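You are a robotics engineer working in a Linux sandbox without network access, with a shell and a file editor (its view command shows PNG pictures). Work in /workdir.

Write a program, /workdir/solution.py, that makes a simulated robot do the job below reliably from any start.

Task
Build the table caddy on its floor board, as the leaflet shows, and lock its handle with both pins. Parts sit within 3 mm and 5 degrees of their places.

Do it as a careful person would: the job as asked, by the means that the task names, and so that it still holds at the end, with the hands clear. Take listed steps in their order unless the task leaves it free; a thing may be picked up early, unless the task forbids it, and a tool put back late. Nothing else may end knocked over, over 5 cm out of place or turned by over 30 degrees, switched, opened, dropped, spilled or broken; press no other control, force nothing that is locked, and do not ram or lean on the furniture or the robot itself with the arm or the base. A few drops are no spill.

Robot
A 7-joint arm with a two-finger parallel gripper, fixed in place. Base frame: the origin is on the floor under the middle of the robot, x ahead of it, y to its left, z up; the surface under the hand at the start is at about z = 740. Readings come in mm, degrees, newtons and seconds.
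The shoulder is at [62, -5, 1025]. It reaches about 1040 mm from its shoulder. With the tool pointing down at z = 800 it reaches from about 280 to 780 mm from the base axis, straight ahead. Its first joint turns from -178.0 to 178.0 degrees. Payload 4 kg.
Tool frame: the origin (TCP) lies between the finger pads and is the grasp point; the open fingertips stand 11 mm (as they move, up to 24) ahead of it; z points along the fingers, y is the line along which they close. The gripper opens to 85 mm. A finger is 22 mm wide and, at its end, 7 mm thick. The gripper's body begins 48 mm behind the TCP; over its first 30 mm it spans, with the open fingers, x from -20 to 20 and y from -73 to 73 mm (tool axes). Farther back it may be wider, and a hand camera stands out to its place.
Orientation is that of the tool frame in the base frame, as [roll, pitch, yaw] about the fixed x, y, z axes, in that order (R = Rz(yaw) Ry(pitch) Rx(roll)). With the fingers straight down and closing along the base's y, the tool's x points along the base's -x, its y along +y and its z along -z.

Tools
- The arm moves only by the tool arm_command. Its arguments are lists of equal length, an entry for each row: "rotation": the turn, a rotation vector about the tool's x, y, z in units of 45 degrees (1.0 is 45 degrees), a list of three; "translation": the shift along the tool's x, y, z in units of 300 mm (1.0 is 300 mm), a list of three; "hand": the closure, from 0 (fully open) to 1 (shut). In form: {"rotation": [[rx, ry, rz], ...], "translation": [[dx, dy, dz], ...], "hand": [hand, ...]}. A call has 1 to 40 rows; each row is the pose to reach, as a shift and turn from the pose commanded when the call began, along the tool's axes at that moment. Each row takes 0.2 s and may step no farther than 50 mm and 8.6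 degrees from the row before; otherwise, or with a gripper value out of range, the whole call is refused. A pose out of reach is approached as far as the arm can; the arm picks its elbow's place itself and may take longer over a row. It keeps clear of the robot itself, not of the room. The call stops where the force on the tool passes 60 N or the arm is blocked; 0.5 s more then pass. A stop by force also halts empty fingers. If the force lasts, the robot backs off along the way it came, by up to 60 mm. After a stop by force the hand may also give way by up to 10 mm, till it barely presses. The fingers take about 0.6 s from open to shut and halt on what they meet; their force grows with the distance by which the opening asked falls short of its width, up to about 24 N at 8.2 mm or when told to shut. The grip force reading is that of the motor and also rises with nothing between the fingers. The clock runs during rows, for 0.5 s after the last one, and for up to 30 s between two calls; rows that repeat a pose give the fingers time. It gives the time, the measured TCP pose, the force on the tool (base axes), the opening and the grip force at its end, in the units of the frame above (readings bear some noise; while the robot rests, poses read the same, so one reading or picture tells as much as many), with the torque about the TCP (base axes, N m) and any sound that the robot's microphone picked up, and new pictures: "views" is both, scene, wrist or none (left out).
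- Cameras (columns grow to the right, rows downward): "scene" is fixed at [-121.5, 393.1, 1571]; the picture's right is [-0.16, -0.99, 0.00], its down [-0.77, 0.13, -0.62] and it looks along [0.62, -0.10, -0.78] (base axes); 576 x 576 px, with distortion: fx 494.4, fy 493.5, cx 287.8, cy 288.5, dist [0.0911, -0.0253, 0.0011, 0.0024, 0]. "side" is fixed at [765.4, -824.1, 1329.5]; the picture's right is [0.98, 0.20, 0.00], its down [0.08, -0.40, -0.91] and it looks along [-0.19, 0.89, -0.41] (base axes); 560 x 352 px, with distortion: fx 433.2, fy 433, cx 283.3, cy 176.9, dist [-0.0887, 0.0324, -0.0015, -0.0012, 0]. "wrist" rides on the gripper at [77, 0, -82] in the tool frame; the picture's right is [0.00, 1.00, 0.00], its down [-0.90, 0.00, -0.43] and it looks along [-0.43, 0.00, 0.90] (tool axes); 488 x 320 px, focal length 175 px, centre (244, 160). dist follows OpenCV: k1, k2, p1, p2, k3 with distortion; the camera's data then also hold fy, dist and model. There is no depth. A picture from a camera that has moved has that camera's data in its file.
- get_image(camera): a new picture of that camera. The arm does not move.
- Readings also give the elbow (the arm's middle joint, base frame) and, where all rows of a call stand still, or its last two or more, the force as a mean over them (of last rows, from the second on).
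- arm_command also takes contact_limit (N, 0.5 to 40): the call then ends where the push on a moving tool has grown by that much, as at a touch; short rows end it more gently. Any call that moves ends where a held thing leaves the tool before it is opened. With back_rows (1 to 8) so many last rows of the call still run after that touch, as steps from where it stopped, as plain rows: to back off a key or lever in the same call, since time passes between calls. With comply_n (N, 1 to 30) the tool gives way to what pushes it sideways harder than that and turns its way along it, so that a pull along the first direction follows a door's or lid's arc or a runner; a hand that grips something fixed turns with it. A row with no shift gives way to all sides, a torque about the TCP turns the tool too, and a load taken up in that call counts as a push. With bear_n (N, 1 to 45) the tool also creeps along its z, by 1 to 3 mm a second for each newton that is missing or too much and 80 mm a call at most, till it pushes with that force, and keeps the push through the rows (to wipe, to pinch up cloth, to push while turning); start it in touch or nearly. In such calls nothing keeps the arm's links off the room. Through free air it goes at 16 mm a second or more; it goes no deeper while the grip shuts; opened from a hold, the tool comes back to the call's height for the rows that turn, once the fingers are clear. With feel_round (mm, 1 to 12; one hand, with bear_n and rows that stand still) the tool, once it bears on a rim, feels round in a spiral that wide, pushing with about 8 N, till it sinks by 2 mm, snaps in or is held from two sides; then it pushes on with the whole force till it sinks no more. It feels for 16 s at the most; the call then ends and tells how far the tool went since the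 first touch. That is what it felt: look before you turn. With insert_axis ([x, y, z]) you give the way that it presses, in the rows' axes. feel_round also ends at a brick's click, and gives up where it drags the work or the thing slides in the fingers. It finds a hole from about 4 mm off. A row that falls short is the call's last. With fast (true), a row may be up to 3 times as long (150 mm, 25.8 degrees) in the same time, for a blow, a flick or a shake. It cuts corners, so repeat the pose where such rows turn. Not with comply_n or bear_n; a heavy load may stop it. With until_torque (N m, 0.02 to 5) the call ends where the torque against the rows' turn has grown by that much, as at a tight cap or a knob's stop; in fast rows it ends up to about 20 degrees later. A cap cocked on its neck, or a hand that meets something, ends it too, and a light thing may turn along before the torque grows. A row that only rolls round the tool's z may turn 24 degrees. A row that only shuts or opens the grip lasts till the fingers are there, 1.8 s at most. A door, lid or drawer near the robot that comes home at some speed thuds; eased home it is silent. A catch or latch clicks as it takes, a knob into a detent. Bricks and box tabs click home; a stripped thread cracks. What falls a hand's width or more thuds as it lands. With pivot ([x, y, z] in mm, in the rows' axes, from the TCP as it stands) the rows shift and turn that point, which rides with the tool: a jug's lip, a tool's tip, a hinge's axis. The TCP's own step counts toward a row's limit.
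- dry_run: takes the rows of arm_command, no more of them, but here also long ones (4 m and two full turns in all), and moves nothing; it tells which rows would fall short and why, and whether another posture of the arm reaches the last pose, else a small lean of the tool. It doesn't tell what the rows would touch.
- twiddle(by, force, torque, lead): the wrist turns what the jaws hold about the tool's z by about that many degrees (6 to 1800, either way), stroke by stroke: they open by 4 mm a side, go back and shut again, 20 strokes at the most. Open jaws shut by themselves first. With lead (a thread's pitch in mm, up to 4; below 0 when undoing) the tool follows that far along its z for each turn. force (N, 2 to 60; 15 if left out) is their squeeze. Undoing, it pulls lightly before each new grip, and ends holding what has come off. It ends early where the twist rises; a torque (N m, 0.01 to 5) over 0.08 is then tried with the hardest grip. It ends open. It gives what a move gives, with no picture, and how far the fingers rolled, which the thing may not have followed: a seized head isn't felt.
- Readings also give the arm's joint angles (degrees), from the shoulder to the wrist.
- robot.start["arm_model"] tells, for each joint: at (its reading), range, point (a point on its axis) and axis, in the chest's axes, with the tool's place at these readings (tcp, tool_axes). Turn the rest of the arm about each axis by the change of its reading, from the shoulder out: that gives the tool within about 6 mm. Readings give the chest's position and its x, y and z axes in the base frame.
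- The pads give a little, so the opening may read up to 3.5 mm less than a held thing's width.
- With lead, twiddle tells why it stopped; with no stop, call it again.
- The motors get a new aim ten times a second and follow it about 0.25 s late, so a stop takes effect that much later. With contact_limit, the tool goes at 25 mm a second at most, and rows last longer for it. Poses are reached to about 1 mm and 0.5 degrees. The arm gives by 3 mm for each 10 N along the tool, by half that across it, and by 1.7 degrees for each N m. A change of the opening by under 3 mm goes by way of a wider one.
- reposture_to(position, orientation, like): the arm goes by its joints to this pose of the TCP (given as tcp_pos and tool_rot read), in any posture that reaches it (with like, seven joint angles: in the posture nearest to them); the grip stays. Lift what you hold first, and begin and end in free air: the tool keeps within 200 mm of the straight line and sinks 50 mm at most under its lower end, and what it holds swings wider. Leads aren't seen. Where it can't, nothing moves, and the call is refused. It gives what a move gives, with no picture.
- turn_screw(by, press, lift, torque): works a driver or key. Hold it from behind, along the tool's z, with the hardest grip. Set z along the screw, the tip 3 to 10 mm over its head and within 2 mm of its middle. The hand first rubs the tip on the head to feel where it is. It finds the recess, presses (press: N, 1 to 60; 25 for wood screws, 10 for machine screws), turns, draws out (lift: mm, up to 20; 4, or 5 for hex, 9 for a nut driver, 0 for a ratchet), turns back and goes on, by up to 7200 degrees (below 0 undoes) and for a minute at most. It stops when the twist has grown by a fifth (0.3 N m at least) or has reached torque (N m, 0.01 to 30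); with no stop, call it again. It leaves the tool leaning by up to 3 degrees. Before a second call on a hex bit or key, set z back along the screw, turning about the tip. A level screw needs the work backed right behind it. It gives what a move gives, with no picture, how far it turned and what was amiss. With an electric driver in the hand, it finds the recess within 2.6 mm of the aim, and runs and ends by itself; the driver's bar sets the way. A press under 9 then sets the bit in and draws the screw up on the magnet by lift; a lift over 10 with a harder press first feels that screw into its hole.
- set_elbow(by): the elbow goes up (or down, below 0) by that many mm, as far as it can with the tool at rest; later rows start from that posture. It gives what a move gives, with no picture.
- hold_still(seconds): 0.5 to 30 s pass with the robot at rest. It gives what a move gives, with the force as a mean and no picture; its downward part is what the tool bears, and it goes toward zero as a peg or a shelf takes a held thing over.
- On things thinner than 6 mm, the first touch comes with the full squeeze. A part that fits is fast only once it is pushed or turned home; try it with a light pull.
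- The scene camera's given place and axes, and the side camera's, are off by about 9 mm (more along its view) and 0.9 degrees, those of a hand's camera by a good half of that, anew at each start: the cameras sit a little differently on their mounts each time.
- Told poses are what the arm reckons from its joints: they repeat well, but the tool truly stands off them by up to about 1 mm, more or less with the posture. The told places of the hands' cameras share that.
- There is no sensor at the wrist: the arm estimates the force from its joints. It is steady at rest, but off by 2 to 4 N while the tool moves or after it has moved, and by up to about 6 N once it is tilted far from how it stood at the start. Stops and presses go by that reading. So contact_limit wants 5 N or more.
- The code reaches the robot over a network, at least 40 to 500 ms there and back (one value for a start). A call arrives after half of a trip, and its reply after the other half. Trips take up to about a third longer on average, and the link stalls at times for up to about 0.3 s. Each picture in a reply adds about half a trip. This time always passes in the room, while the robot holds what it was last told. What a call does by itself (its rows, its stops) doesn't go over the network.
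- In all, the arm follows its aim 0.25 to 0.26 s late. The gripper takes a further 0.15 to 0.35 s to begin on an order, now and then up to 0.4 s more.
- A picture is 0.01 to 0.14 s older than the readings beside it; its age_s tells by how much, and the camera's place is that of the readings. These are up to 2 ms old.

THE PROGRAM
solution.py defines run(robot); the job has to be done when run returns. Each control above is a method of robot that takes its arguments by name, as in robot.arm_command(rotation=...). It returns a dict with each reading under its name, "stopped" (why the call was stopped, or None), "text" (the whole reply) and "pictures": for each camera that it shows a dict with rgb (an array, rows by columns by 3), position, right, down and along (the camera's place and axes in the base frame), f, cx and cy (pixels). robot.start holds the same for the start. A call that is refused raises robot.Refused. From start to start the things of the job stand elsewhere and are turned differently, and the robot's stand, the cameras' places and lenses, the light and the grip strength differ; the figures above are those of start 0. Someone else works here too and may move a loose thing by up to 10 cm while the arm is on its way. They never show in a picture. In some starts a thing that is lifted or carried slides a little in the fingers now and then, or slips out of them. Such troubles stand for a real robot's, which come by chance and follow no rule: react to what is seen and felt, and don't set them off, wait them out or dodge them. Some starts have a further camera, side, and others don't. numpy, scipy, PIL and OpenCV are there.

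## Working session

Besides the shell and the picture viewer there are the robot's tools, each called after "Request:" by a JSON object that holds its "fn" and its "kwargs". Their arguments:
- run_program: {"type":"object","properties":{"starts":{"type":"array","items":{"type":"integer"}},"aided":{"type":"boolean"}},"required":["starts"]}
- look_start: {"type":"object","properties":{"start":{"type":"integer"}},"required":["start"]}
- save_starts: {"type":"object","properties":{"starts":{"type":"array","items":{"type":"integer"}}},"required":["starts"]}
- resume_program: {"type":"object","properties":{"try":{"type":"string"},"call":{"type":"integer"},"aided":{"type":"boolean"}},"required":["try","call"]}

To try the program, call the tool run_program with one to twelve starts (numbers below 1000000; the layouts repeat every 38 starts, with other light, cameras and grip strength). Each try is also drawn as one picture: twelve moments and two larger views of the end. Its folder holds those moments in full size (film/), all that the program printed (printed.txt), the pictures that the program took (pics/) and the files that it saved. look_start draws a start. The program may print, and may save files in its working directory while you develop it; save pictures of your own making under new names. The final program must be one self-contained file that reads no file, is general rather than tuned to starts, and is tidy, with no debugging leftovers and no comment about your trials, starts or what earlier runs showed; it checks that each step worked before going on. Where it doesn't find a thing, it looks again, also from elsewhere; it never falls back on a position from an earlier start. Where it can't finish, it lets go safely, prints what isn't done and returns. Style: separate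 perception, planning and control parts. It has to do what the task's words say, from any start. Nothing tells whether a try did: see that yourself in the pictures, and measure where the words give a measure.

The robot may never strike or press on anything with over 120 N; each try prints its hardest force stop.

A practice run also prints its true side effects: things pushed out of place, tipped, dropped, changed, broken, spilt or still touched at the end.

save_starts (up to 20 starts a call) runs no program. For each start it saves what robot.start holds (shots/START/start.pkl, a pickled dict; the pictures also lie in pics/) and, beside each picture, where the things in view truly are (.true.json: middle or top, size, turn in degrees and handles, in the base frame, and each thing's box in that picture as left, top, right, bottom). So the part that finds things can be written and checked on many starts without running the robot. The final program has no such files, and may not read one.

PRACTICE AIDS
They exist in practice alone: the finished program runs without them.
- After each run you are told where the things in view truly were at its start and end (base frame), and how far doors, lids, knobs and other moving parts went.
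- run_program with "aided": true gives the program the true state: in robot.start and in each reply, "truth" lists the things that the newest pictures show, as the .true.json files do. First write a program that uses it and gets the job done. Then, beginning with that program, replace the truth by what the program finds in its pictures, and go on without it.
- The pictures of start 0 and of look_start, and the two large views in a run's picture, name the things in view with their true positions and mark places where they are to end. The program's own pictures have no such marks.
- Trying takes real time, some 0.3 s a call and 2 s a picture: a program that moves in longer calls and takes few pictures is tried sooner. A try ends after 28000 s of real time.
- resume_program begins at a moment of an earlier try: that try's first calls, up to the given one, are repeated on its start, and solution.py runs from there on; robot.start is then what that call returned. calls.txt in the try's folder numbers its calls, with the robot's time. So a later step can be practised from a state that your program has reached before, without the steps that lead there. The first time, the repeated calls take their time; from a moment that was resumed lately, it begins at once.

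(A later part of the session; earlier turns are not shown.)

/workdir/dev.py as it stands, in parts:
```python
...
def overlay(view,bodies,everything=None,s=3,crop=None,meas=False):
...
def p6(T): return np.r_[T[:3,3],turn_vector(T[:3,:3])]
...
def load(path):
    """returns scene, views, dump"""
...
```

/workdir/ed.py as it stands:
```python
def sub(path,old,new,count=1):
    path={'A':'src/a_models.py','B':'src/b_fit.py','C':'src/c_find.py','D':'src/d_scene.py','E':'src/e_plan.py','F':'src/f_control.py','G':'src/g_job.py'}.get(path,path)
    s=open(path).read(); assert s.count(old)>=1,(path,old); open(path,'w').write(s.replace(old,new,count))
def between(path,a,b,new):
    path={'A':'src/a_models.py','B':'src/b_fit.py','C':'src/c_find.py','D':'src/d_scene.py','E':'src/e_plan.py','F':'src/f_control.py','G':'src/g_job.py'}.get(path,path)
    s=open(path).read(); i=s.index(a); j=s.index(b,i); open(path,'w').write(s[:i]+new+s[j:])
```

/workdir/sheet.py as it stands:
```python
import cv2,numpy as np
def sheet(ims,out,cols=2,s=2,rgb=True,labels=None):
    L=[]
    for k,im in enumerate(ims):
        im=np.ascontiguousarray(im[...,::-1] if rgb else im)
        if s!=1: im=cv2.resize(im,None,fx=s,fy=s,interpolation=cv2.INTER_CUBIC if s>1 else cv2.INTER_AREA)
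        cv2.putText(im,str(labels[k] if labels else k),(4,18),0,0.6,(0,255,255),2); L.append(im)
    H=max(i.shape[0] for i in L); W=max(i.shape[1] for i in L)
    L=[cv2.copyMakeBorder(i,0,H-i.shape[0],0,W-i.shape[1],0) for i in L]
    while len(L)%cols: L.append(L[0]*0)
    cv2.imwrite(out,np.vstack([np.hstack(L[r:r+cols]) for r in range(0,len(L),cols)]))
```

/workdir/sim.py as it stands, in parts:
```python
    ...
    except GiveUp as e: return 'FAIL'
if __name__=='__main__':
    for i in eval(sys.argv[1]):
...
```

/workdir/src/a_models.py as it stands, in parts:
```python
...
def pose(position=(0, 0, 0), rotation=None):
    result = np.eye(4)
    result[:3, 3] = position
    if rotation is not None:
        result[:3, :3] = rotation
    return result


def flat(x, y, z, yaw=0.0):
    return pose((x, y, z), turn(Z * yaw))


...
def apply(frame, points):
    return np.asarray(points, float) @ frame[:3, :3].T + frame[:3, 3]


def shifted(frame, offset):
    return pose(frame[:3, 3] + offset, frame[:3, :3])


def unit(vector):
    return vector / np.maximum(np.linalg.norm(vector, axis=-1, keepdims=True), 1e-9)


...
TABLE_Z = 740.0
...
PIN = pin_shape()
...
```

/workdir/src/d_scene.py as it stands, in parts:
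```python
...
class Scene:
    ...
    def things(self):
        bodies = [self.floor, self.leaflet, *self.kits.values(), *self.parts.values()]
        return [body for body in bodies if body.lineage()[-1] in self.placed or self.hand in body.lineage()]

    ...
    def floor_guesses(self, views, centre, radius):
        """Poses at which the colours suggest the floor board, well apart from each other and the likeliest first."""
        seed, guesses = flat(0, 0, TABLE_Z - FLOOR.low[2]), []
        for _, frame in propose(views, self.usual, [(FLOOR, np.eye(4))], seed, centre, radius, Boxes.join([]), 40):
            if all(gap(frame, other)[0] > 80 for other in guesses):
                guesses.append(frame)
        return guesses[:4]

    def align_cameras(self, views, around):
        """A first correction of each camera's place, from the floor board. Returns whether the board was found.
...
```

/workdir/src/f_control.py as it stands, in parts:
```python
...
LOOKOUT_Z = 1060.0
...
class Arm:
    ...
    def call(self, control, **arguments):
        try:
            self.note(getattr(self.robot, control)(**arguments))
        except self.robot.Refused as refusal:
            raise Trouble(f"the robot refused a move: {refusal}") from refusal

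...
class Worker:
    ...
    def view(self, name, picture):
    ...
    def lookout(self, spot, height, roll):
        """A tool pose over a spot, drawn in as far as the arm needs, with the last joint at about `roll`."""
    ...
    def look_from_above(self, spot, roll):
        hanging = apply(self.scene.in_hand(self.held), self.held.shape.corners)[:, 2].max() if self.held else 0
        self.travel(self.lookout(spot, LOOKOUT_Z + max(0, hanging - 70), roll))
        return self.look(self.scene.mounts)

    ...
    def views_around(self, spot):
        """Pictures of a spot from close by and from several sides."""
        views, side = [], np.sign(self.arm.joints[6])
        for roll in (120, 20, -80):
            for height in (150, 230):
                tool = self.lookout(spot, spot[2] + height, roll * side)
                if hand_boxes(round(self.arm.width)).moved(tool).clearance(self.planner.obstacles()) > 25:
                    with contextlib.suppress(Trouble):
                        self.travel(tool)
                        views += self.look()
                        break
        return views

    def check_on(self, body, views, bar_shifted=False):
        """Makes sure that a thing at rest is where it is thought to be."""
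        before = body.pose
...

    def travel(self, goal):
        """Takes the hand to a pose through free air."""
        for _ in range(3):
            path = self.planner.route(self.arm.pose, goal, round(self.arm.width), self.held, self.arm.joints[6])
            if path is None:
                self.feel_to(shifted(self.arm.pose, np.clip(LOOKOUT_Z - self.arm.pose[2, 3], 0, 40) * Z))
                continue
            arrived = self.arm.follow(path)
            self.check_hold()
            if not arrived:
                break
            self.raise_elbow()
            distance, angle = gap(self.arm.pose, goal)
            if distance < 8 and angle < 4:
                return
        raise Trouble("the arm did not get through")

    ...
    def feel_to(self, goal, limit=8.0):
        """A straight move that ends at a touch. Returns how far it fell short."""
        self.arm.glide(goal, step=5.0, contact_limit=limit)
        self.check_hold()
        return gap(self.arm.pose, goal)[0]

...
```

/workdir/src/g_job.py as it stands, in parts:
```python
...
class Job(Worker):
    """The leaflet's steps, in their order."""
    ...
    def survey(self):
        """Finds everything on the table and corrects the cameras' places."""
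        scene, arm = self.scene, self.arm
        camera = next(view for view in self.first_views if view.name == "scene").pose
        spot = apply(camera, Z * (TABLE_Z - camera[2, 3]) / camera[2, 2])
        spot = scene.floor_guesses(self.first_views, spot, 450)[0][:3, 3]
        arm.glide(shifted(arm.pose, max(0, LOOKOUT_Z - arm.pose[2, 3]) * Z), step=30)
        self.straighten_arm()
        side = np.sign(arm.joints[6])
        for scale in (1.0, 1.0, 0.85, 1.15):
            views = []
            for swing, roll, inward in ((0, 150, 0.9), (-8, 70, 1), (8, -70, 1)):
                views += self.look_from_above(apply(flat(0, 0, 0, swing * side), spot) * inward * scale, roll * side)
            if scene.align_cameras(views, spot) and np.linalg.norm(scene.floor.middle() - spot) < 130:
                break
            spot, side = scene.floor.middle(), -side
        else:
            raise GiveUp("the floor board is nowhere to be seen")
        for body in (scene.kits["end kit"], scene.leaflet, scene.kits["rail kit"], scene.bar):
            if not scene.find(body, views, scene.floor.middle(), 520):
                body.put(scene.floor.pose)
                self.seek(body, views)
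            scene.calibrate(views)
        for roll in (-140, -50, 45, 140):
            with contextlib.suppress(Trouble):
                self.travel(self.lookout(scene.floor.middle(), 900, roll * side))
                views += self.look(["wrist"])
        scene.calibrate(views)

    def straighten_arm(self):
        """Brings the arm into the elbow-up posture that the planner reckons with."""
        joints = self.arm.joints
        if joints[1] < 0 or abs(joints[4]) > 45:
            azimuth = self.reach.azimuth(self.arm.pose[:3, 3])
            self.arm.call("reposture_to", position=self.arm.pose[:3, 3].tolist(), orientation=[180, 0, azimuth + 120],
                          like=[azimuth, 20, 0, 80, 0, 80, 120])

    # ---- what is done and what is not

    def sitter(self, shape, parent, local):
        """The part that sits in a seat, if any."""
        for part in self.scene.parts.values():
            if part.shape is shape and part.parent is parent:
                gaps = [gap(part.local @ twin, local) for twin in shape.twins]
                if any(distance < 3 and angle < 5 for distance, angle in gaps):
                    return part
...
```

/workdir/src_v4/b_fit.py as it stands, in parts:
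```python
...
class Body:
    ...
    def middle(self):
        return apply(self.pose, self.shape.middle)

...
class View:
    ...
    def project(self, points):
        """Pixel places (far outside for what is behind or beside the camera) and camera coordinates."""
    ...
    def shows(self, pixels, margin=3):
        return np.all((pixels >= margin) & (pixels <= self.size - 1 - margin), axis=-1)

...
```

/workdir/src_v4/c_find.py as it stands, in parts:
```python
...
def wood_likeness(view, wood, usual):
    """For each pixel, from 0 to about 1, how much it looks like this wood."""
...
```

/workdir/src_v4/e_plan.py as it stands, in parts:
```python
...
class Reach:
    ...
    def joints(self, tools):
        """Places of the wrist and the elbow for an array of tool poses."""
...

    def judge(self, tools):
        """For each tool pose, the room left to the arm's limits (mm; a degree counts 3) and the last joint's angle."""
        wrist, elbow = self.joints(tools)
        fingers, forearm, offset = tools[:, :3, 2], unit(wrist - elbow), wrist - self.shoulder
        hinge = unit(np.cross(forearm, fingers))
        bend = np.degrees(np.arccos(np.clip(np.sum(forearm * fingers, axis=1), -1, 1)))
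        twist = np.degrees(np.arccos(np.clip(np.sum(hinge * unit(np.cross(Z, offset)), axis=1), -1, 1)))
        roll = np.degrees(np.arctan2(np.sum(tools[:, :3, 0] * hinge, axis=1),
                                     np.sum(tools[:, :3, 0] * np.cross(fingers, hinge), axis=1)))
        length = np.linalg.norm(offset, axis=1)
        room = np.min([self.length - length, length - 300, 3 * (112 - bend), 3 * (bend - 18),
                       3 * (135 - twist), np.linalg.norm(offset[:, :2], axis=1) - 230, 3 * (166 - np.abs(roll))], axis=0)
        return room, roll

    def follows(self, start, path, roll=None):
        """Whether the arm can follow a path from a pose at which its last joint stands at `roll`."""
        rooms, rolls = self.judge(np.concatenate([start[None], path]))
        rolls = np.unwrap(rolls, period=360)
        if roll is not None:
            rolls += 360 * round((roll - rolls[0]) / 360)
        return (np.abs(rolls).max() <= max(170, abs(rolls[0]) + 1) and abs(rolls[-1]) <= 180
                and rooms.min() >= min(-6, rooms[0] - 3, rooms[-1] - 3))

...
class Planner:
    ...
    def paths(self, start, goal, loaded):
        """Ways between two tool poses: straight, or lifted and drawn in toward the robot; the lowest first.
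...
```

Request:
{"fn": "run_program", "kwargs": {"starts": [200,201,202,203,204,205,206,207,208,209,210,211], "aided": true}}

```text
start 200: the program ran to its end; ended at 244 s after 82 calls; force stops 0; side effects: none; picture: runs/019_start200/film.png
truly, at the start (base frame, mm): caddy floor middle [314.0, 431.0, 748.0], turned 27.0 degrees; end board middle [135.0, 651.0, 845.0], turned 43.0 degrees; side rail middle [510.0, 161.0, 767.0], turned 33.0 degrees; end board middle [179.0, 603.0, 845.0], turned 43.0 degrees; side rail middle [542.0, 113.0, 767.0], turned 33.0 degrees; short divider middle [60.0, 541.0, 767.0], turned -47.0 degrees; handle bar middle [481.0, 282.0, 757.0], turned -161.0 degrees; locking pin middle [146.0, 484.0, 779.0], turned -47.0 degrees; locking pin middle [205.0, 539.0, 779.0], turned -47.0 degrees; parts board middle [502.0, 174.0, 750.0], turned -57.0 degrees; caddy leaflet middle [566.0, 558.0, 873.0], turned -47.0 degrees; parts board middle [143.0, 577.0, 757.0], turned -47.0 degrees
truly, at the end (base frame, mm): caddy floor middle [314.0, 431.0, 748.0], turned 27.0 degrees; end board middle [168.0, 662.0, 824.0], turned 47.0 degrees; side rail middle [510.0, 161.0, 767.0], turned 33.0 degrees; end board middle [187.0, 595.0, 845.0], turned 43.0 degrees; side rail middle [542.0, 113.0, 767.0], turned 33.0 degrees; short divider middle [60.0, 541.0, 767.0], turned -47.0 degrees; handle bar middle [481.0, 282.0, 757.0], turned -161.0 degrees; locking pin middle [146.0, 484.0, 779.0], turned -47.0 degrees; locking pin middle [205.0, 539.0, 779.0], turned -47.0 degrees
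  File "solution.py", line 2149, in recover
    self.seek(body)
    ~~~~~~~~~^^^^^^
  File "solution.py", line 2251, in g
    r=f(self,*a,**k)
  File "solution.py", line 1713, in seek
    raise GiveUp(f"the {body.name} is nowhere to be seen")
<run_path>.GiveUp: the end board 2 is nowhere to be seen

troubles: 1 ['45:end board 2 is not where it was'] t 242.8

start 201: the program ran to its end; ended at 301 s after 150 calls; force stops 0; side effects: none; picture: runs/019_start201/film.png
truly, at the start (base frame, mm): caddy floor middle [406.0, 357.0, 748.0], turned -99.0 degrees; end board middle [255.0, 709.0, 845.0], turned 31.0 degrees; side rail middle [679.0, 192.0, 767.0], turned 45.0 degrees; end board middle [289.0, 653.0, 845.0], turned 31.0 degrees; side rail middle [720.0, 151.0, 767.0], turned 45.0 degrees; short divider middle [160.0, 616.0, 767.0], turned -59.0 degrees; handle bar middle [603.0, 272.0, 757.0], turned -126.0 degrees; locking pin middle [233.0, 543.0, 779.0], turned -59.0 degrees; locking pin middle [302.0, 585.0, 779.0], turned -59.0 degrees; parts board middle [248.0, 634.0, 757.0], turned -59.0 degrees
truly, at the end (base frame, mm): caddy floor middle [406.0, 357.0, 748.0], turned -99.0 degrees; end board middle [370.0, 429.0, 764.0], turned 24.0 degrees; side rail middle [679.0, 192.0, 767.0], turned 45.0 degrees; end board middle [291.0, 654.0, 845.0], turned 31.0 degrees; side rail middle [720.0, 151.0, 767.0], turned 45.0 degrees; short divider middle [324.0, 398.0, 761.0], turned -116.0 degrees; handle bar middle [603.0, 272.0, 757.0], turned -126.0 degrees; locking pin middle [343.0, 368.0, 756.0], turned 162.0 degrees; locking pin middle [302.0, 585.0, 779.0], turned -59.0 degrees; caddy leaflet middle [648.0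, 620.0, 873.0], turned -45.0 degrees; parts board middle [668.0, 203.0, 750.0], turned -45.0 degrees; parts board middle [249.0, 635.0, 757.0], turned -59.0 degrees
troubles: 3 ['48:end board 2 is not where it was', '87:divider is not where it was', '126:pin 1 is not where it was'] t 300.9

start 202: the program ran to its end; ended at 295 s after 186 calls; force stops 0; side effects: none; picture: runs/019_start202/film.png
truly, at the start (base frame, mm): caddy floor middle [394.0, 233.0, 748.0], turned 116.0 degrees; end board middle [266.0, 593.0, 845.0], turned 45.0 degrees; side rail middle [669.0, 107.0, 767.0], turned 42.0 degrees; end board middle [311.0, 546.0, 845.0], turned 45.0 degrees; side rail middle [707.0, 63.0, 767.0], turned 42.0 degrees; short divider middle [194.0, 480.0, 767.0], turned -45.0 degrees; handle bar middle [617.0, 264.0, 755.0], turned 104.0 degrees; locking pin middle [282.0, 426.0, 779.0], turned -45.0 degrees; locking pin middle [339.0, 483.0, 779.0], turned -45.0 degrees; parts board middle [659.0, 118.0, 750.0], turned -48.0 degrees
truly, at the end (base frame, mm): caddy floor middle [395.0, 233.0, 748.0], turned 116.0 degrees; end board middle [412.0, 200.0, 834.0], turned 26.0 degrees; side rail middle [669.0, 107.0, 767.0], turned 42.0 degrees; end board middle [439.0, 144.0, 834.0], turned 26.0 degrees; side rail middle [518.0, 160.0, 751.0], turned 91.0 degrees; short divider middle [195.0, 480.0, 767.0], turned -45.0 degrees; handle bar middle [617.0, 264.0, 755.0], turned 104.0 degrees; locking pin middle [283.0, 427.0, 779.0], turned -45.0 degrees; locking pin middle [346.0, 366.0, 744.0], turned 165.0 degrees; parts board middle [659.0, 118.0, 750.0], turned -48.0 degrees; parts board middle [276.0, 519.0, 757.0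], turned -45.0 degrees; caddy leaflet middle [659.0, 509.0, 873.0], turned -43.0 degrees
troubles: 3 ['82:end board 2 is not where it was', '123:side rail 2 is not where it was', '163:pin 2 is not where it was'] t 295.2

start 203: the program ran to its end; ended at 309 s after 187 calls; force stops 0; side effects: none; picture: runs/019_start203/film.png
truly, at the start (base frame, mm): caddy floor middle [249.0, 382.0, 748.0], turned -154.0 degrees; end board middle [84.0, 711.0, 845.0], turned 48.0 degrees; side rail middle [492.0, 186.0, 767.0], turned 43.0 degrees; end board middle [132.0, 667.0, 845.0], turned 48.0 degrees; side rail middle [532.0, 144.0, 767.0], turned 43.0 degrees; short divider middle [18.0, 595.0, 767.0], turned -42.0 degrees; handle bar middle [359.0, 284.0, 748.0], turned 42.0 degrees; locking pin middle [109.0, 546.0, 779.0], turned -42.0 degrees; locking pin middle [163.0, 605.0, 779.0], turned -42.0 degrees; parts board middle [482.0, 197.0, 750.0], turned -47.0 degrees
truly, at the end (base frame, mm): caddy floor middle [249.0, 382.0, 748.0], turned -154.0 degrees; end board middle [334.0, 424.0, 834.0], turned -65.0 degrees; side rail middle [492.0, 186.0, 767.0], turned 43.0 degrees; end board middle [163.0, 341.0, 834.0], turned -64.0 degrees; side rail middle [383.0, 294.0, 760.0], turned 76.0 degrees; short divider middle [18.0, 595.0, 767.0], turned -42.0 degrees; handle bar middle [358.0, 286.0, 748.0], turned 41.0 degrees; locking pin middle [263.0, 355.0, 764.0], turned 28.0 degrees; locking pin middle [163.0, 605.0, 779.0], turned -42.0 degrees; caddy leaflet middle [516.0, 561.0, 873.0], turned -45.0 degrees; parts board middle [98.0, 637.0, 757.0], turned -42.0 degrees; parts board middle [482.0, 197.0, 750.0], turned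 -47.0 degrees
troubles: 3 ['116:side rail 2 is not where it was', '156:pin 1 is not where it was', '186:handle bar is not where it was'] t 308.4

start 204: the program ran to its end; ended at 228 s after 140 calls; force stops 0; side effects: caddy divider on the floor; picture: runs/019_start204/film.png
truly, at the start (base frame, mm): caddy floor middle [379.0, 406.0, 748.0], turned 16.0 degrees; end board middle [137.0, 661.0, 845.0], turned 42.0 degrees; side rail middle [572.0, 169.0, 767.0], turned 44.0 degrees; end board middle [181.0, 613.0, 845.0], turned 42.0 degrees; side rail middle [612.0, 127.0, 767.0], turned 44.0 degrees; short divider middle [61.0, 551.0, 767.0], turned -48.0 degrees; handle bar middle [496.0, 212.0, 757.0], turned 50.0 degrees; locking pin middle [147.0, 494.0, 779.0], turned -48.0 degrees; locking pin middle [206.0, 548.0, 779.0], turned -48.0 degrees; parts board middle [561.0, 180.0, 750.0], turned -46.0 degrees
truly, at the end (base frame, mm): caddy floor middle [379.0, 406.0, 748.0], turned 16.0 degrees; end board middle [298.0, 643.0, 753.0], turned 51.0 degrees; side rail middle [572.0, 169.0, 767.0], turned 44.0 degrees; end board middle [181.0, 613.0, 845.0], turned 42.0 degrees; side rail middle [612.0, 127.0, 767.0], turned 44.0 degrees; short divider middle [-520.0, -52.0, 4.0], turned 82.0 degrees; handle bar middle [496.0, 212.0, 757.0], turned 50.0 degrees; locking pin middle [433.0, 397.0, 760.0], turned -116.0 degrees; locking pin middle [206.0, 548.0, 779.0], turned -47.0 degrees; caddy leaflet middle [572.0, 629.0, 873.0], turned -44.0 degrees; parts board middle [561.0, 180.0, 750.0], turned -46.0 degrees; parts board middle [144.0, 586.0, 757.0], turned -48.0 degrees; dovetailed cleat middle [549.0, 436.0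, 1465.0], turned -45.0 degrees
troubles: 3 ['49:end board 2 is not where it was', '88:divider is not where it was', '116:pin 1 is not where it was'] t 227.9

start 205: the program ran to its end; ended at 410 s after 210 calls; force stops 0; side effects: none; picture: runs/019_start205/film.png
truly, at the start (base frame, mm): caddy floor middle [498.0, 484.0, 748.0], turned 38.0 degrees; end board middle [220.0, 752.0, 845.0], turned 29.0 degrees; side rail middle [638.0, 281.0, 767.0], turned 39.0 degrees; end board middle [251.0, 695.0, 845.0], turned 29.0 degrees; side rail middle [675.0, 236.0, 767.0], turned 39.0 degrees; short divider middle [120.0, 664.0, 767.0], turned -61.0 degrees; handle bar middle [554.0, 308.0, 757.0], turned -164.0 degrees; locking pin middle [190.0, 588.0, 779.0], turned -61.0 degrees; locking pin middle [260.0, 626.0, 779.0], turned -61.0 degrees
truly, at the end (base frame, mm): caddy floor middle [498.0, 484.0, 748.0], turned 38.0 degrees; end board middle [574.0, 542.0, 834.0], turned -52.0 degrees; side rail middle [591.0, 260.0, 765.0], turned 23.0 degrees; end board middle [423.0, 426.0, 834.0], turned 128.0 degrees; side rail middle [675.0, 236.0, 767.0], turned 39.0 degrees; short divider middle [120.0, 664.0, 767.0], turned -62.0 degrees; handle bar middle [555.0, 307.0, 757.0], turned -164.0 degrees; locking pin middle [190.0, 588.0, 779.0], turned -62.0 degrees; locking pin middle [382.0, 490.0, 744.0], turned 162.0 degrees; parts board middle [628.0, 292.0, 750.0], turned -51.0 degrees; caddy leaflet middle [639.0, 689.0, 873.0], turned -44.0 degrees
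troubles: 3 ['108:side rail 1 is not where it was', '148:pin 2 is not where it was', '187:handle bar is not where it was'] t 409.3

start 206: the program ran to its end; ended at 584 s after 408 calls; force stops 0; side effects: none; picture: runs/019_start206/film.png
truly, at the start (base frame, mm): caddy floor middle [381.0, 508.0, 748.0], turned -111.0 degrees; end board middle [198.0, 804.0, 845.0], turned 42.0 degrees; side rail middle [618.0, 348.0, 767.0], turned 41.0 degrees; end board middle [241.0, 755.0, 845.0], turned 42.0 degrees; side rail middle [656.0, 305.0, 767.0], turned 41.0 degrees; short divider middle [121.0, 695.0, 767.0], turned -48.0 degrees; handle bar middle [533.0, 377.0, 757.0], turned -129.0 degrees; locking pin middle [206.0, 637.0, 779.0], turned -48.0 degrees; locking pin middle [266.0, 690.0, 779.0], turned -48.0 degrees; parts board middle [204.0, 729.0, 757.0], turned -48.0 degrees
truly, at the end (base frame, mm): caddy floor middle [381.0, 508.0, 748.0], turned -111.0 degrees; end board middle [347.0, 420.0, 834.0], turned -21.0 degrees; side rail middle [618.0, 348.0, 767.0], turned 41.0 degrees; end board middle [241.0, 755.0, 845.0], turned 42.0 degrees; side rail middle [659.0, 307.0, 767.0], turned 42.0 degrees; short divider middle [120.0, 694.0, 767.0], turned -48.0 degrees; handle bar middle [388.0, 437.0, 812.0], turned -89.0 degrees; locking pin middle [206.0, 637.0, 779.0], turned -48.0 degrees; locking pin middle [316.0, 545.0, 744.0], turned -107.0 degrees; parts board middle [608.0, 360.0, 750.0], turned -49.0 degrees; parts board middle [204.0, 729.0, 757.0], turned -48.0 degrees; caddy leaflet middle [563.0, 824.0, 873.0], turned -48.0 degrees
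troubles: 4 ['267:end board 2 does not go in', '307:side rail 2 is not where it was', '346:pin 2 is not where it was', '385:handle bar is not where it was'] t 583.4

start 207: the program ran to its end; ended at 304 s after 182 calls; force stops 0; side effects: none; picture: runs/019_start207/film.png
truly, at the start (base frame, mm): caddy floor middle [498.0, 384.0, 748.0], turned 68.0 degrees; end board middle [258.0, 694.0, 845.0], turned 35.0 degrees; side rail middle [633.0, 167.0, 767.0], turned 48.0 degrees; end board middle [295.0, 640.0, 845.0], turned 35.0 degrees; side rail middle [676.0, 128.0, 767.0], turned 48.0 degrees; short divider middle [168.0, 595.0, 767.0], turned -55.0 degrees; handle bar middle [361.0, 279.0, 748.0], turned -52.0 degrees; locking pin middle [245.0, 527.0, 779.0], turned -55.0 degrees; locking pin middle [311.0, 573.0, 779.0], turned -55.0 degrees; parts board middle [622.0, 176.0, 750.0], turned -42.0 degrees
truly, at the end (base frame, mm): caddy floor middle [498.0, 383.0, 748.0], turned 68.0 degrees; end board middle [533.0, 470.0, 834.0], turned -21.0 degrees; side rail middle [588.0, 236.0, 767.0], turned 79.0 degrees; end board middle [514.0, 516.0, 782.0], turned 102.0 degrees; side rail middle [676.0, 128.0, 767.0], turned 48.0 degrees; short divider middle [167.0, 595.0, 767.0], turned -56.0 degrees; handle bar middle [361.0, 279.0, 748.0], turned -52.0 degrees; locking pin middle [244.0, 527.0, 779.0], turned -56.0 degrees; locking pin middle [585.0, 362.0, 768.0], turned -107.0 degrees; caddy leaflet middle [671.0, 595.0, 873.0], turned -46.0 degrees; parts board middle [622.0, 176.0, 750.0], turned -42.0 degrees
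troubles: 3 ['79:end board 1 is not where it was', '119:side rail 1 is not where it was', '159:pin 2 is not where it was'] t 304.2

start 208: the program ran to its end; ended at 303 s after 180 calls; force stops 0; side effects: none; picture: runs/019_start208/film.png
truly, at the start (base frame, mm): caddy floor middle [413.0, 404.0, 748.0], turned -51.0 degrees; end board middle [250.0, 715.0, 845.0], turned 46.0 degrees; side rail middle [625.0, 200.0, 767.0], turned 48.0 degrees; end board middle [297.0, 670.0, 845.0], turned 46.0 degrees; side rail middle [668.0, 161.0, 767.0], turned 48.0 degrees; short divider middle [181.0, 600.0, 767.0], turned -44.0 degrees; handle bar middle [580.0, 285.0, 757.0], turned 44.0 degrees; locking pin middle [271.0, 549.0, 779.0], turned -44.0 degrees; locking pin middle [326.0, 607.0, 779.0], turned -44.0 degrees
truly, at the end (base frame, mm): caddy floor middle [413.0, 404.0, 748.0], turned -51.0 degrees; end board middle [354.0, 478.0, 834.0], turned 39.0 degrees; side rail middle [408.0, 339.0, 760.0], turned 140.0 degrees; end board middle [113.0, 496.0, 749.0], turned -115.0 degrees; side rail middle [668.0, 161.0, 767.0], turned 48.0 degrees; short divider middle [181.0, 600.0, 767.0], turned -44.0 degrees; handle bar middle [580.0, 285.0, 757.0], turned 44.0 degrees; locking pin middle [270.0, 549.0, 779.0], turned -44.0 degrees; locking pin middle [302.0, 525.0, 752.0], turned -44.0 degrees; caddy leaflet middle [674.0, 589.0, 873.0], turned -44.0 degrees; parts board middle [261.0, 640.0, 757.0], turned -44.0 degrees; parts board middle [614.0, 210.0, 750.0], turned -42.0 degrees
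troubles: 3 ['77:end board 1 is not where it was', '117:side rail 1 is not where it was', '157:pin 2 is not where it was'] t 302.8

start 209: the program ran to its end; ended at 463 s after 275 calls; force stops 0; side effects: none; picture: runs/019_start209/film.png
truly, at the start (base frame, mm): caddy floor middle [390.0, 403.0, 748.0], turned -55.0 degrees; end board middle [252.0, 768.0, 845.0], turned 53.0 degrees; side rail middle [658.0, 220.0, 767.0], turned 35.0 degrees; end board middle [304.0, 729.0, 845.0], turned 53.0 degrees; side rail middle [691.0, 172.0, 767.0], turned 35.0 degrees; short divider middle [198.0, 646.0, 767.0], turned -37.0 degrees; handle bar middle [723.0, 232.0, 757.0], turned -145.0 degrees; locking pin middle [293.0, 606.0, 779.0], turned -37.0 degrees; locking pin middle [341.0, 670.0, 779.0], turned -37.0 degrees
truly, at the end (base frame, mm): caddy floor middle [390.0, 403.0, 748.0], turned -55.0 degrees; end board middle [336.0, 481.0, 834.0], turned 35.0 degrees; side rail middle [356.0, 379.0, 798.0], turned -55.0 degrees; end board middle [444.0, 325.0, 834.0], turned -145.0 degrees; side rail middle [425.0, 427.0, 798.0], turned 125.0 degrees; short divider middle [109.0, 804.0, 744.0], turned 125.0 degrees; handle bar middle [530.0, 355.0, 748.0], turned -129.0 degrees; locking pin middle [342.0, 534.0, 753.0], turned -19.0 degrees; locking pin middle [341.0, 670.0, 779.0], turned -37.0 degrees; parts board middle [649.0, 232.0, 750.0], turned -55.0 degrees; parts board middle [273.0, 696.0, 757.0], turned -37.0 degrees; caddy leaflet middle [684.0, 655.0, 873.0], turned -45.0 degrees
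troubles: 3 ['173:divider is not where it was', '212:handle bar is not where it was', '252:pin 1 is not where it was'] t 463.2

start 210: the program ran to its end; ended at 7 s after 4 calls; force stops 0; side effects: none; picture: runs/019_start210/film.png
truly, at the start (base frame, mm): caddy floor middle [413.0, 440.0, 748.0], turned -139.0 degrees; end board middle [272.0, 689.0, 845.0], turned 47.0 degrees; side rail middle [686.0, 156.0, 767.0], turned 52.0 degrees; end board middle [319.0, 645.0, 845.0], turned 47.0 degrees; side rail middle [732.0, 120.0, 767.0], turned 52.0 degrees; short divider middle [205.0, 574.0, 767.0], turned -43.0 degrees; handle bar middle [627.0, 251.0, 757.0], turned -132.0 degrees; locking pin middle [294.0, 524.0, 779.0], turned -43.0 degrees; locking pin middle [349.0, 582.0, 779.0], turned -43.0 degrees; parts board middle [675.0, 165.0, 750.0], turned -38.0 degrees
truly, at the end (base frame, mm): caddy floor middle [413.0, 440.0, 748.0], turned -139.0 degrees; end board middle [272.0, 689.0, 845.0], turned 47.0 degrees; side rail middle [686.0, 156.0, 767.0], turned 52.0 degrees; end board middle [319.0, 645.0, 845.0], turned 47.0 degrees; side rail middle [732.0, 120.0, 767.0], turned 52.0 degrees; short divider middle [205.0, 574.0, 767.0], turned -43.0 degrees; handle bar middle [627.0, 251.0, 757.0], turned -132.0 degrees; locking pin middle [294.0, 524.0, 779.0], turned -43.0 degrees; locking pin middle [349.0, 582.0, 779.0], turned -43.0 degrees; parts board middle [675.0, 165.0, 750.0], turned -38.0 degrees
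m_above
    self.travel(self.lookout(spot, LOOKOUT_Z + max(0, hanging - 70), roll))
    ~~~~~~~~~~~^^^^^^^^^^^^^^^^^^^^^^^^^^^^^^^^^^^^^^^^^^^^^^^^^^^^^^^^^^^^
  File "solution.py", line 1771, in travel
    raise Trouble("the arm did not get through")
<run_path>.Trouble: the arm did not get through

troubles: 1 ['4:arm did not get through'] t 6.5

start 211: the program ran to its end; ended at 387 s after 237 calls; force stops 0; side effects: none; picture: runs/019_start211/film.png
truly, at the start (base frame, mm): caddy floor middle [414.0, 360.0, 748.0], turned 3.0 degrees; end board middle [170.0, 628.0, 845.0], turned 37.0 degrees; side rail middle [578.0, 139.0, 767.0], turned 45.0 degrees; end board middle [210.0, 576.0, 845.0], turned 37.0 degrees; side rail middle [619.0, 98.0, 767.0], turned 45.0 degrees; short divider middle [85.0, 525.0, 767.0], turned -53.0 degrees; handle bar middle [647.0, 21.0, 748.0], turned -130.0 degrees; locking pin middle [166.0, 461.0, 779.0], turned -53.0 degrees; locking pin middle [229.0, 509.0, 779.0], turned -53.0 degrees; parts board middle [567.0, 150.0, 750.0], turned -45.0 degrees
truly, at the end (base frame, mm): caddy floor middle [414.0, 360.0, 748.0], turned 3.0 degrees; end board middle [319.0, 354.0, 834.0], turned -86.0 degrees; side rail middle [411.0, 402.0, 798.0], turned 3.0 degrees; end board middle [509.0, 365.0, 834.0], turned -86.0 degrees; side rail middle [416.0, 318.0, 798.0], turned 3.0 degrees; short divider middle [439.0, 351.0, 760.0], turned -171.0 degrees; handle bar middle [647.0, 21.0, 748.0], turned -130.0 degrees; locking pin middle [166.0, 461.0, 779.0], turned -53.0 degrees; locking pin middle [389.0, 380.0, 784.0], turned -103.0 degrees; caddy leaflet middle [577.0, 549.0, 873.0], turned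 -45.0 degrees; parts board middle [567.0, 150.0, 750.0], turned -45.0 degrees; parts board middle [171.0, 553.0, 757.0], turned -53.0 degrees
troubles: 3 ['171:divider is not where it was', '197:arm did not get through', '214:pin 2 is not where it was'] t 386.9
```

```bash
cd /workdir && cat runs/019_start210/log.txt | cut -c1-220 | head -30; cat runs/019_start210/calls.txt; ls runs/019_start210 runs/019_start210/pics | head -30; grep -h "DROPPED" runs/019_*/log.txt | cut -c1-150; ls runs/019_*/*drop.pkl | wc -l
```

```text
[  2     4]     arm_command 3 [ 476.3   23.3 1060. ] F [0.6 0.7 0. ] w 85.1   
[  3     5]     arm_command 3 [ 476.3   23.3 1060. ] F [0.7 0.3 0.1] w 85.1   
[  4     6]     arm_command 3 [ 476.3   23.3 1060. ] F [0.5 0.3 0.2] w 85.1   
[  4     6] TROUBLE the arm did not get through
[  4     6] Traceback (most recent call last):
  File "solution.py", line 2278, in run
    try: _run(_Robot(robot))
         ~~~~^^^^^^^^^^^^^^^
  File "solution.py", line 2286, in _collect
    job.survey()
    ~~~~~~~~~~^^
  File "solution.py", line 1987, in survey
    views += self.look_from_above(apply(flat(0, 0, 0, swing * side), spot) * inward * scale, roll * side)
             ~~~~~~~~~~~~~~~~~~~~^^^^^^^^^^^^^^^^^^^^^^^^^^^^^^^^^^^^^^^^^^^^^^^^^^^^^^^^^^^^^^^^^^^^^^^^
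  File "solution.py", line 1691, in look_from_above
    self.travel(self.lookout(spot, LOOKOUT_Z + max(0, hanging - 70), roll))
    ~~~~~~~~~~~^^^^^^^^^^^^^^^^^^^^^^^^^^^^^^^^^^^^^^^^^^^^^^^^^^^^^^^^^^^^
  File "solution.py", line 1771, in travel
    raise Trouble("the arm did not get through")
<run_path>.Trouble: the arm did not get through

[  4     6] cpu 1.342883083
1 2.0 s arm_command
2 3.5 s arm_command
3 5.0 s arm_command
4 6.5 s arm_command
runs/019_start210:
calls.txt
film
film.png
log.txt
pics
printed.txt
solution.py

runs/019_start210/pics:
000_scene.json
000_scene.png
000_side.json
000_side.png
000_wrist.json
000_wrist.png
[ 58   132] DROPPED end board 2 from [ 332.2   532.09 1107.13] to [([371.0, 429.0, 764.0], 84)]
[ 97   204] DROPPED divider from [387.15 377.19 980.13] to [([326.0, 401.0, 761.0], 105)]
[136   274] DROPPED pin 1 from [407.99 357.3  973.82] to [([343.0, 368.0, 756.0], 116)]
[ 92   163] DROPPED end board 2 from [394.88 233.66 974.78] to [([412.0, 200.0, 834.0], 36)]
[133   224] DROPPED side rail 2 from [508.88 181.07 986.24] to [([518.0, 160.0, 751.0], 93)]
[173   277] DROPPED pin 2 from [375.41 325.6  920.74] to [([346.0, 366.0, 744.0], 90)]
[126   217] DROPPED side rail 2 from [ 358.61  302.27 1027.73] to [([383.0, 294.0, 760.0], 86)]
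[166   277] DROPPED pin 1 from [249.71 381.84 975.02] to [([263.0, 355.0, 764.0], 90)]
[ 59   116] DROPPED end board 2 from [ 368.72  422.57 1094.89] to [([298.0, 643.0, 753.0], 89)]
[ 99   171] DROPPED divider from [ 66.46 548.73 964.89] to []
[126   208] DROPPED pin 1 from [379.89 406.55 973.78] to [([433.0, 397.0, 760.0], 90)]
[118   246] DROPPED side rail 1 from [ 590.42  346.44 1027.26] to [([581.0, 276.0, 763.0], 80)]
[158   320] DROPPED pin 2 from [387.75 529.88 912.95] to [([382.0, 490.0, 744.0], 90)]
[197   385] DROPPED handle bar from [553.64 307.58 884.8 ] to [([555.0, 307.0, 757.0], 0)]
[317   448] DROPPED side rail 2 from [656.48 305.29 920.18] to [([659.0, 307.0, 767.0], 0)]
[356   505] DROPPED pin 2 from [364.07 525.37 957.12] to [([316.0, 545.0, 744.0], 90)]
[395   563] DROPPED handle bar from [388.44 526.78 983.74] to [([388.0, 437.0, 812.0], 121)]
[ 89   174] DROPPED end board 1 from [363.25 559.87 976.6 ] to [([514.0, 516.0, 782.0], 107)]
[129   229] DROPPED side rail 1 from [571.37 263.25 878.23] to [([588.0, 236.0, 767.0], 0)]
[169   285] DROPPED pin 2 from [497.07 383.51 974.81] to [([585.0, 362.0, 768.0], 180)]
[ 87   162] DROPPED end board 1 from [ 381.16  476.88 1063.36] to [([113.0, 496.0, 749.0], 92)]
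[127   224] DROPPED side rail 1 from [387.27 352.07 985.01] to [([408.0, 339.0, 760.0], 90)]
[167   282] DROPPED pin 2 from [ 352.89  551.67 1005.62] to [([302.0, 525.0, 752.0], 106)]
[183   319] DROPPED divider from [ 198.55  647.48 1001.44] to [([109.0, 804.0, 744.0], 90)]
[222   382] DROPPED handle bar from [526.93 360.49 983.84] to [([530.0, 355.0, 748.0], 0)]
[262   442] DROPPED pin 1 from [293.85 607.9  956.8 ] to [([342.0, 534.0, 753.0], 110)]
[181   302] DROPPED divider from [ 404.76  364.2  1023.19] to [([439.0, 351.0, 760.0], 90)]
[224   369] DROPPED pin 2 from [406.96 364.86 970.5 ] to [([389.0, 380.0, 784.0], 0)]
28
```

Request:
{"fn": "save_starts", "kwargs": {"starts": [210]}}

```text
shots/210: start.pkl, pics/000_scene.true.json, pics/000_wrist.true.json, pics/000_side.true.json
```

```bash
cd /workdir && cat > t40.py <<'EOF'
from dev import *
st=pickle.load(open('shots/210/start.pkl','rb'))
print(st['tcp_pos'],st['tool_rot'],st['joint angles'],st['elbow'])
class R:
    class Refused(Exception): pass
    start=st
job=Job(R()); sc=job.scene
camera = next(view for view in job.first_views if view.name == "scene").pose
spot = apply(camera, Z * (TABLE_Z - camera[2, 3]) / camera[2, 2]); print(spot)
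g=sc.floor_guesses(job.first_views, spot, 450); print([p6(x) for x in g]); spot=g[0][:3,3]
p=shifted(job.arm.pose,(1060-job.arm.pose[2,3])*Z); side=np.sign(job.arm.joints[6])
goal=job.lookout(spot*0.9,1060,150*side); print(p6(goal),job.reach.judge(np.array([p,goal])))
for path in itertools.islice(job.planner.paths(p,goal,False),6):
    r,ro=job.reach.judge(path); print(len(path),r.min(),np.unwrap(ro,period=360)[[0,-1]],job.reach.follows(p,path,job.arm.joints[6]))
EOF
python t40.py; cat tl.py | head -20
```

```text
[476.2, 23.0, 1047.5] [-180.0, 0.1, -179.9] [54.5, 34.8, 88.0, 90.0, -34.8, 88.8, -146.1] [211.9, 193.1, 1366.9]
[545.76 364.21 740.  ]
[array([413.76, 428.21, 756.  ,   0.  ,   0.  ,  42.  ]), array([341.76, 672.21, 756.  ,   0.  ,   0.  , 171.  ])]
[ 372.38  385.39 1060.    116.88 -136.89   -0.  ] (array([-32.79,  48.  ]), array([ 176.93, -150.  ]))
13 -40.82442428675836 [177.84 210.  ] False
40 -24.113894108172673 [ 174.04 -150.  ] False
61 -39.40712008597231 [179.14 570.  ] False
18 -39.47227198547924 [176.93 210.  ] False
45 -32.79388945416642 [ 176.93 -150.  ] False
66 -39.68181428735414 [176.93 570.  ] False
import json,pickle,glob,numpy as np
def start(i): return pickle.load(open(f'/workdir/shots/{i}/start.pkl','rb'))
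def truth(i):
    T={}
    for f in glob.glob(f'/workdir/shots/{i}/pics/*.true.json'):
        for t in json.load(open(f))['things']:
            T[(t['name'],tuple(t['centre']))]=t
    R={}
    for k in sorted(T): R.setdefault(k[0],[]).append(T[k])
    return R
```

```bash
cd /workdir && cat > e2.py <<'EOF'
from ed import *
between('E','    def judge(self, tools):','    def follows(self','''    def posture(self, tools):
        """For each tool pose, the room left to the arm's limits (mm; a degree counts 3) and the last joint's angle."""
        wrist, elbow = self.joints(tools)
        fingers, forearm, offset = tools[:, :3, 2], unit(wrist - elbow), wrist - self.shoulder
        hinge = unit(np.cross(forearm, fingers))
        bend = np.degrees(np.arccos(np.clip(np.sum(forearm * fingers, axis=1), -1, 1)))
        twist = np.degrees(np.arccos(np.clip(np.sum(hinge * unit(np.cross(Z, offset)), axis=1), -1, 1)))
        roll = np.degrees(np.arctan2(np.sum(tools[:, :3, 0] * hinge, axis=1),
                                     np.sum(tools[:, :3, 0] * np.cross(fingers, hinge), axis=1)))
        length = np.linalg.norm(offset, axis=1)
        room = np.min([self.length - length, length - 300, 3 * (112 - bend), 3 * (bend - 18),
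                       3 * (135 - twist), np.linalg.norm(offset[:, :2], axis=1) - 230], axis=0)
        return room, roll

    def judge(self, tools):
        """The same, with the last joint's limit counted in."""
        room, roll = self.posture(tools)
        return np.minimum(room, 3 * (166 - np.abs(roll))), roll

''')
sub('E','''        rooms, rolls = self.judge(np.concatenate([start[None], path]))''','''        rooms, rolls = self.posture(np.concatenate([start[None], path]))''')
sub('E','''max(170, abs(rolls[0]) + 1)''','''max(168, abs(rolls[0]) + 1, abs(rolls[-1]) + 1)''')
between('G','    def straighten_arm(self):','    # ---- what is done','')
sub('G','''        self.straighten_arm()
''','''        if arm.joints[1] < 0 or abs(arm.joints[2]) > 60 or abs(arm.joints[4]) > 45:
            self.straighten_arm()
''')
sub('F','''    def travel(self, goal):''','''    def straighten_arm(self):
        """High over the table, brings the arm into the elbow-up posture that the planner reckons with."""
        azimuth = self.reach.azimuth(self.arm.pose[:3, 3])
        self.arm.call("reposture_to", position=self.arm.pose[:3, 3].tolist(), orientation=[180, 0, azimuth + 120],
                      like=[azimuth, 20, 0, 80, 0, 80, 120])

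    def travel(self, goal):''')
sub('F','''            if path is None:
                self.feel_to(shifted(self.arm.pose, np.clip(LOOKOUT_Z - self.arm.pose[2, 3], 0, 40) * Z))
                continue
''','''            if path is None:
                if self.held or self.arm.pose[2, 3] < LOOKOUT_Z - 5:
                    self.feel_to(shifted(self.arm.pose, np.clip(LOOKOUT_Z - self.arm.pose[2, 3], 0, 40) * Z))
                else:
                    self.straighten_arm()
                continue
''')
sub('G','''                views += self.look_from_above(apply(flat(0, 0, 0, swing * side), spot) * inward * scale, roll * side)
            if scene.align_cameras(views, spot) and np.linalg.norm(scene.floor.middle() - spot) < 130:
                break
            spot, side = scene.floor.middle(), -side
''','''                with contextlib.suppress(Trouble):
                    views += self.look_from_above(apply(flat(0, 0, 0, swing * side), spot) * inward * scale, roll * side)
            if len(views) > len(scene.mounts):
                if scene.align_cameras(views, spot) and np.linalg.norm(scene.floor.middle() - spot) < 130:
                    break
                spot = scene.floor.middle()
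            side = -side
''')
EOF
python e2.py; grep -n "reposture" runs/*/calls.txt | head -5
cat > drops.py <<'EOF'
from dev import *
def dumps(): return sorted(glob.glob('/workdir/runs/*/d*_drop.pkl'))
def crops(sc,views,c,size,b=None,px=230,show=None):
    ims=[]
    for v in views:
        u=v.project(c)[0]
        if not v.shows(u): ims.append(np.zeros((px,px,3),np.uint8)); continue
        dist=np.linalg.norm(v.pose[:3,3]-c); half=int(max(16,size*v.focal[0]/dist)); s=max(1,int(round(px/2/half)))
        im=cv2.resize(show(v),None,fx=s,fy=s,interpolation=cv2.INTER_NEAREST) if show else overlay(v,[b],sc.things()+[b],s) if b else cv2.resize(v.rgb,None,fx=s,fy=s,interpolation=cv2.INTER_CUBIC)
        im=cv2.copyMakeBorder(im,half*s,half*s,half*s,half*s,0); u=(u*s).astype(int)
        ims.append(cv2.resize(im[u[1]:u[1]+2*half*s,u[0]:u[0]+2*half*s],(px,px),interpolation=cv2.INTER_AREA))
    return ims
if __name__=='__main__':
    rows=[]
    for i in eval(sys.argv[1]):
        f=dumps()[i]; sc,views,d=load(f); name,spot,nfar,c=d['extra']; b=sc.B[name]
        if not c: continue
        sel=[views[0],views[nfar//2],views[1]]+[v for v in views[nfar:] if v.name=='wrist']
        r=crops(sc,sel,np.array(c[0]['centre'],float),50 if b.shape is PIN else 140,px=200); r+=[r[0]*0]*(6-len(r))
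        cv2.putText(r[0],f'{i}',(3,16),0,0.6,(0,255,0),2); rows.append(np.hstack(r))
    cv2.imwrite('v/a.jpg',np.vstack(rows)[...,::-1],[1,88])
EOF
python drops.py "[0,1,3,4,6,8,11,16]"
```

```text
runs/003_start0/calls.txt:1:1 1.5 s reposture_to
runs/003_start0/calls.txt:3:3 17.8 s reposture_to
runs/003_start0/calls.txt:9:9 40.5 s reposture_to
runs/006_start16/calls.txt:1:1 8.1 s reposture_to
runs/006_start22/calls.txt:1:1 2.3 s reposture_to
```

View /workdir/v/a.jpg

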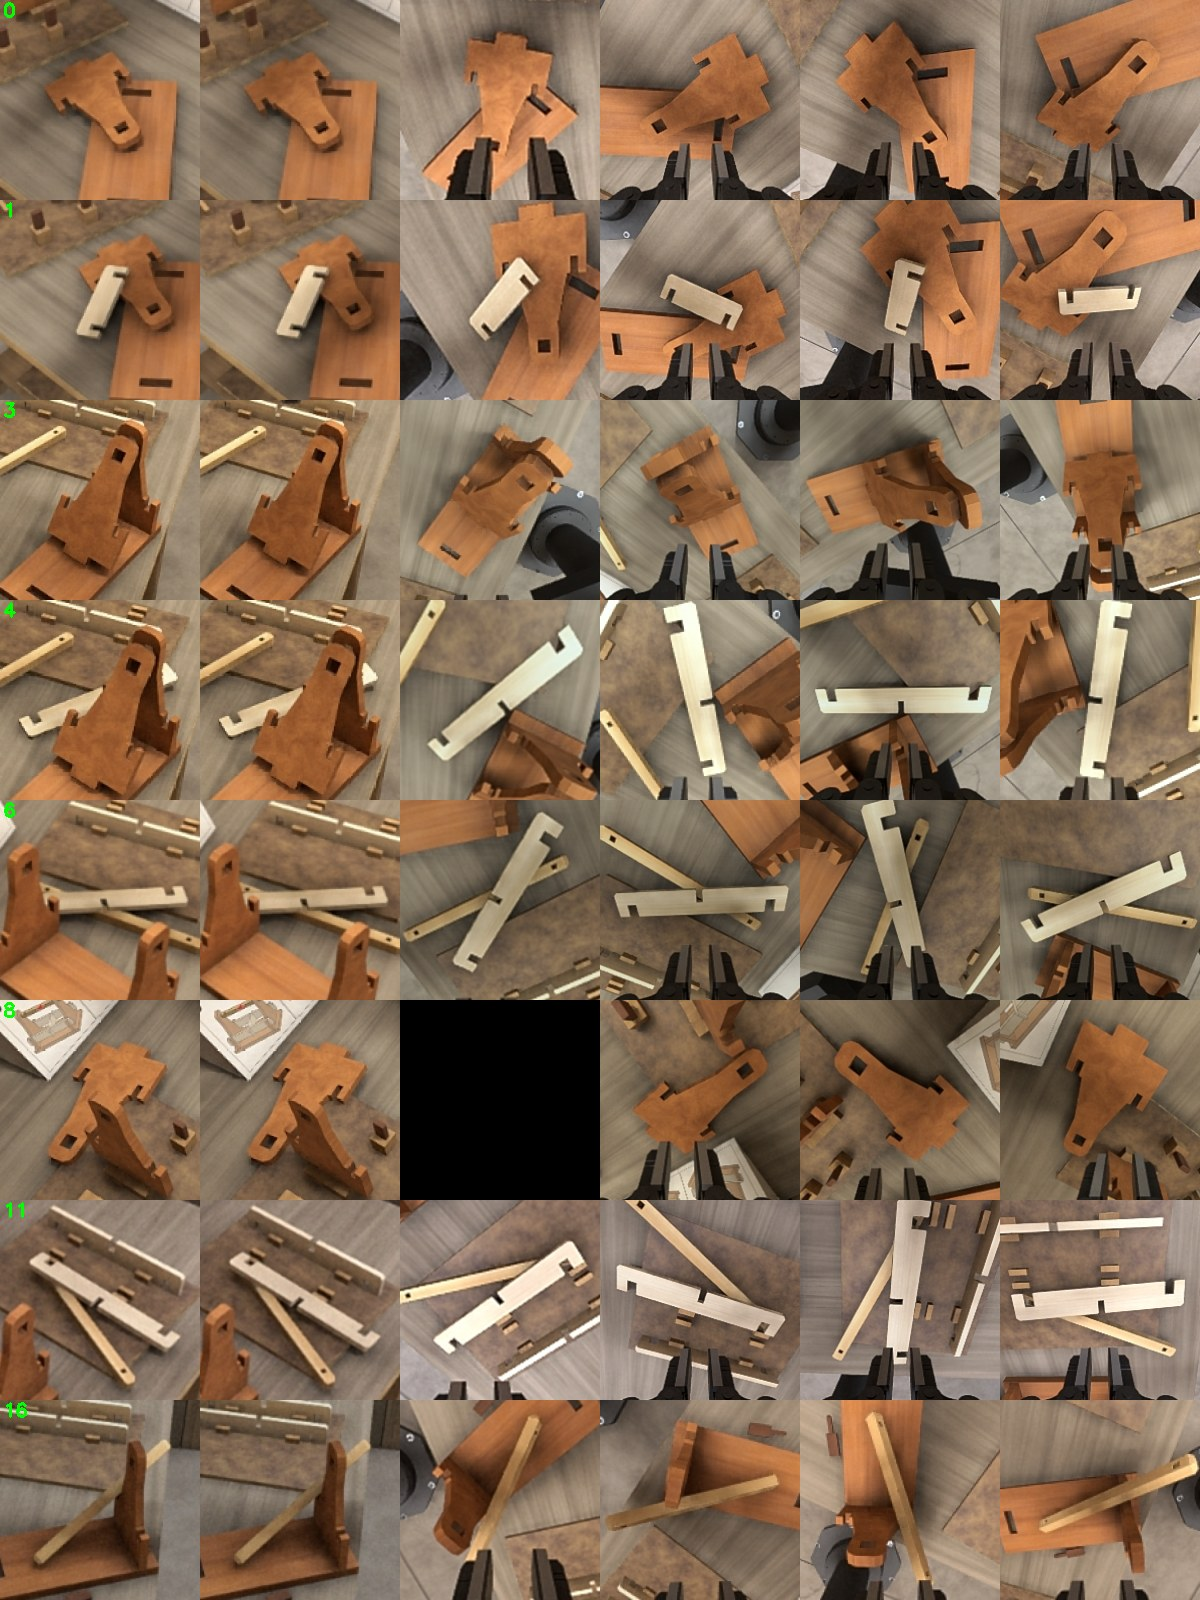

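```bash
cd /workdir && cat > t41.py <<'EOF'
from drops import *
rows=[]
for i in eval(sys.argv[1]):
    f=dumps()[i]; sc,views,d=load(f); name,spot,nfar,c=d['extra']; b=sc.B[name]
    if not c: continue
    sel=[[v for v in views if v.name=='scene'][0],[v for v in views if v.name=='wrist'][0],[v for v in views if v.name=='wrist'][-1]]
    show=lambda v:np.repeat((np.clip(wood_likeness(v,b.shape.wood,sc.usual[v.name]),0,1.5)*170).astype(np.uint8)[...,None],3,2)
    size=110 if b.shape is PIN else 220; c=np.array(c[0]['centre'],float)
    r=crops(sc,sel,c,size,px=200)+crops(sc,sel,c,size,px=200,show=show)
    cv2.putText(r[0],f'{i}',(3,16),0,0.6,(0,255,0),2); rows.append(np.hstack(r))
cv2.imwrite('v/a.jpg',np.vstack(rows)[...,::-1],[1,88])
EOF
python t41.py "[8,20,18,16,26,7,22,19]"
```

```text
(no output)
```

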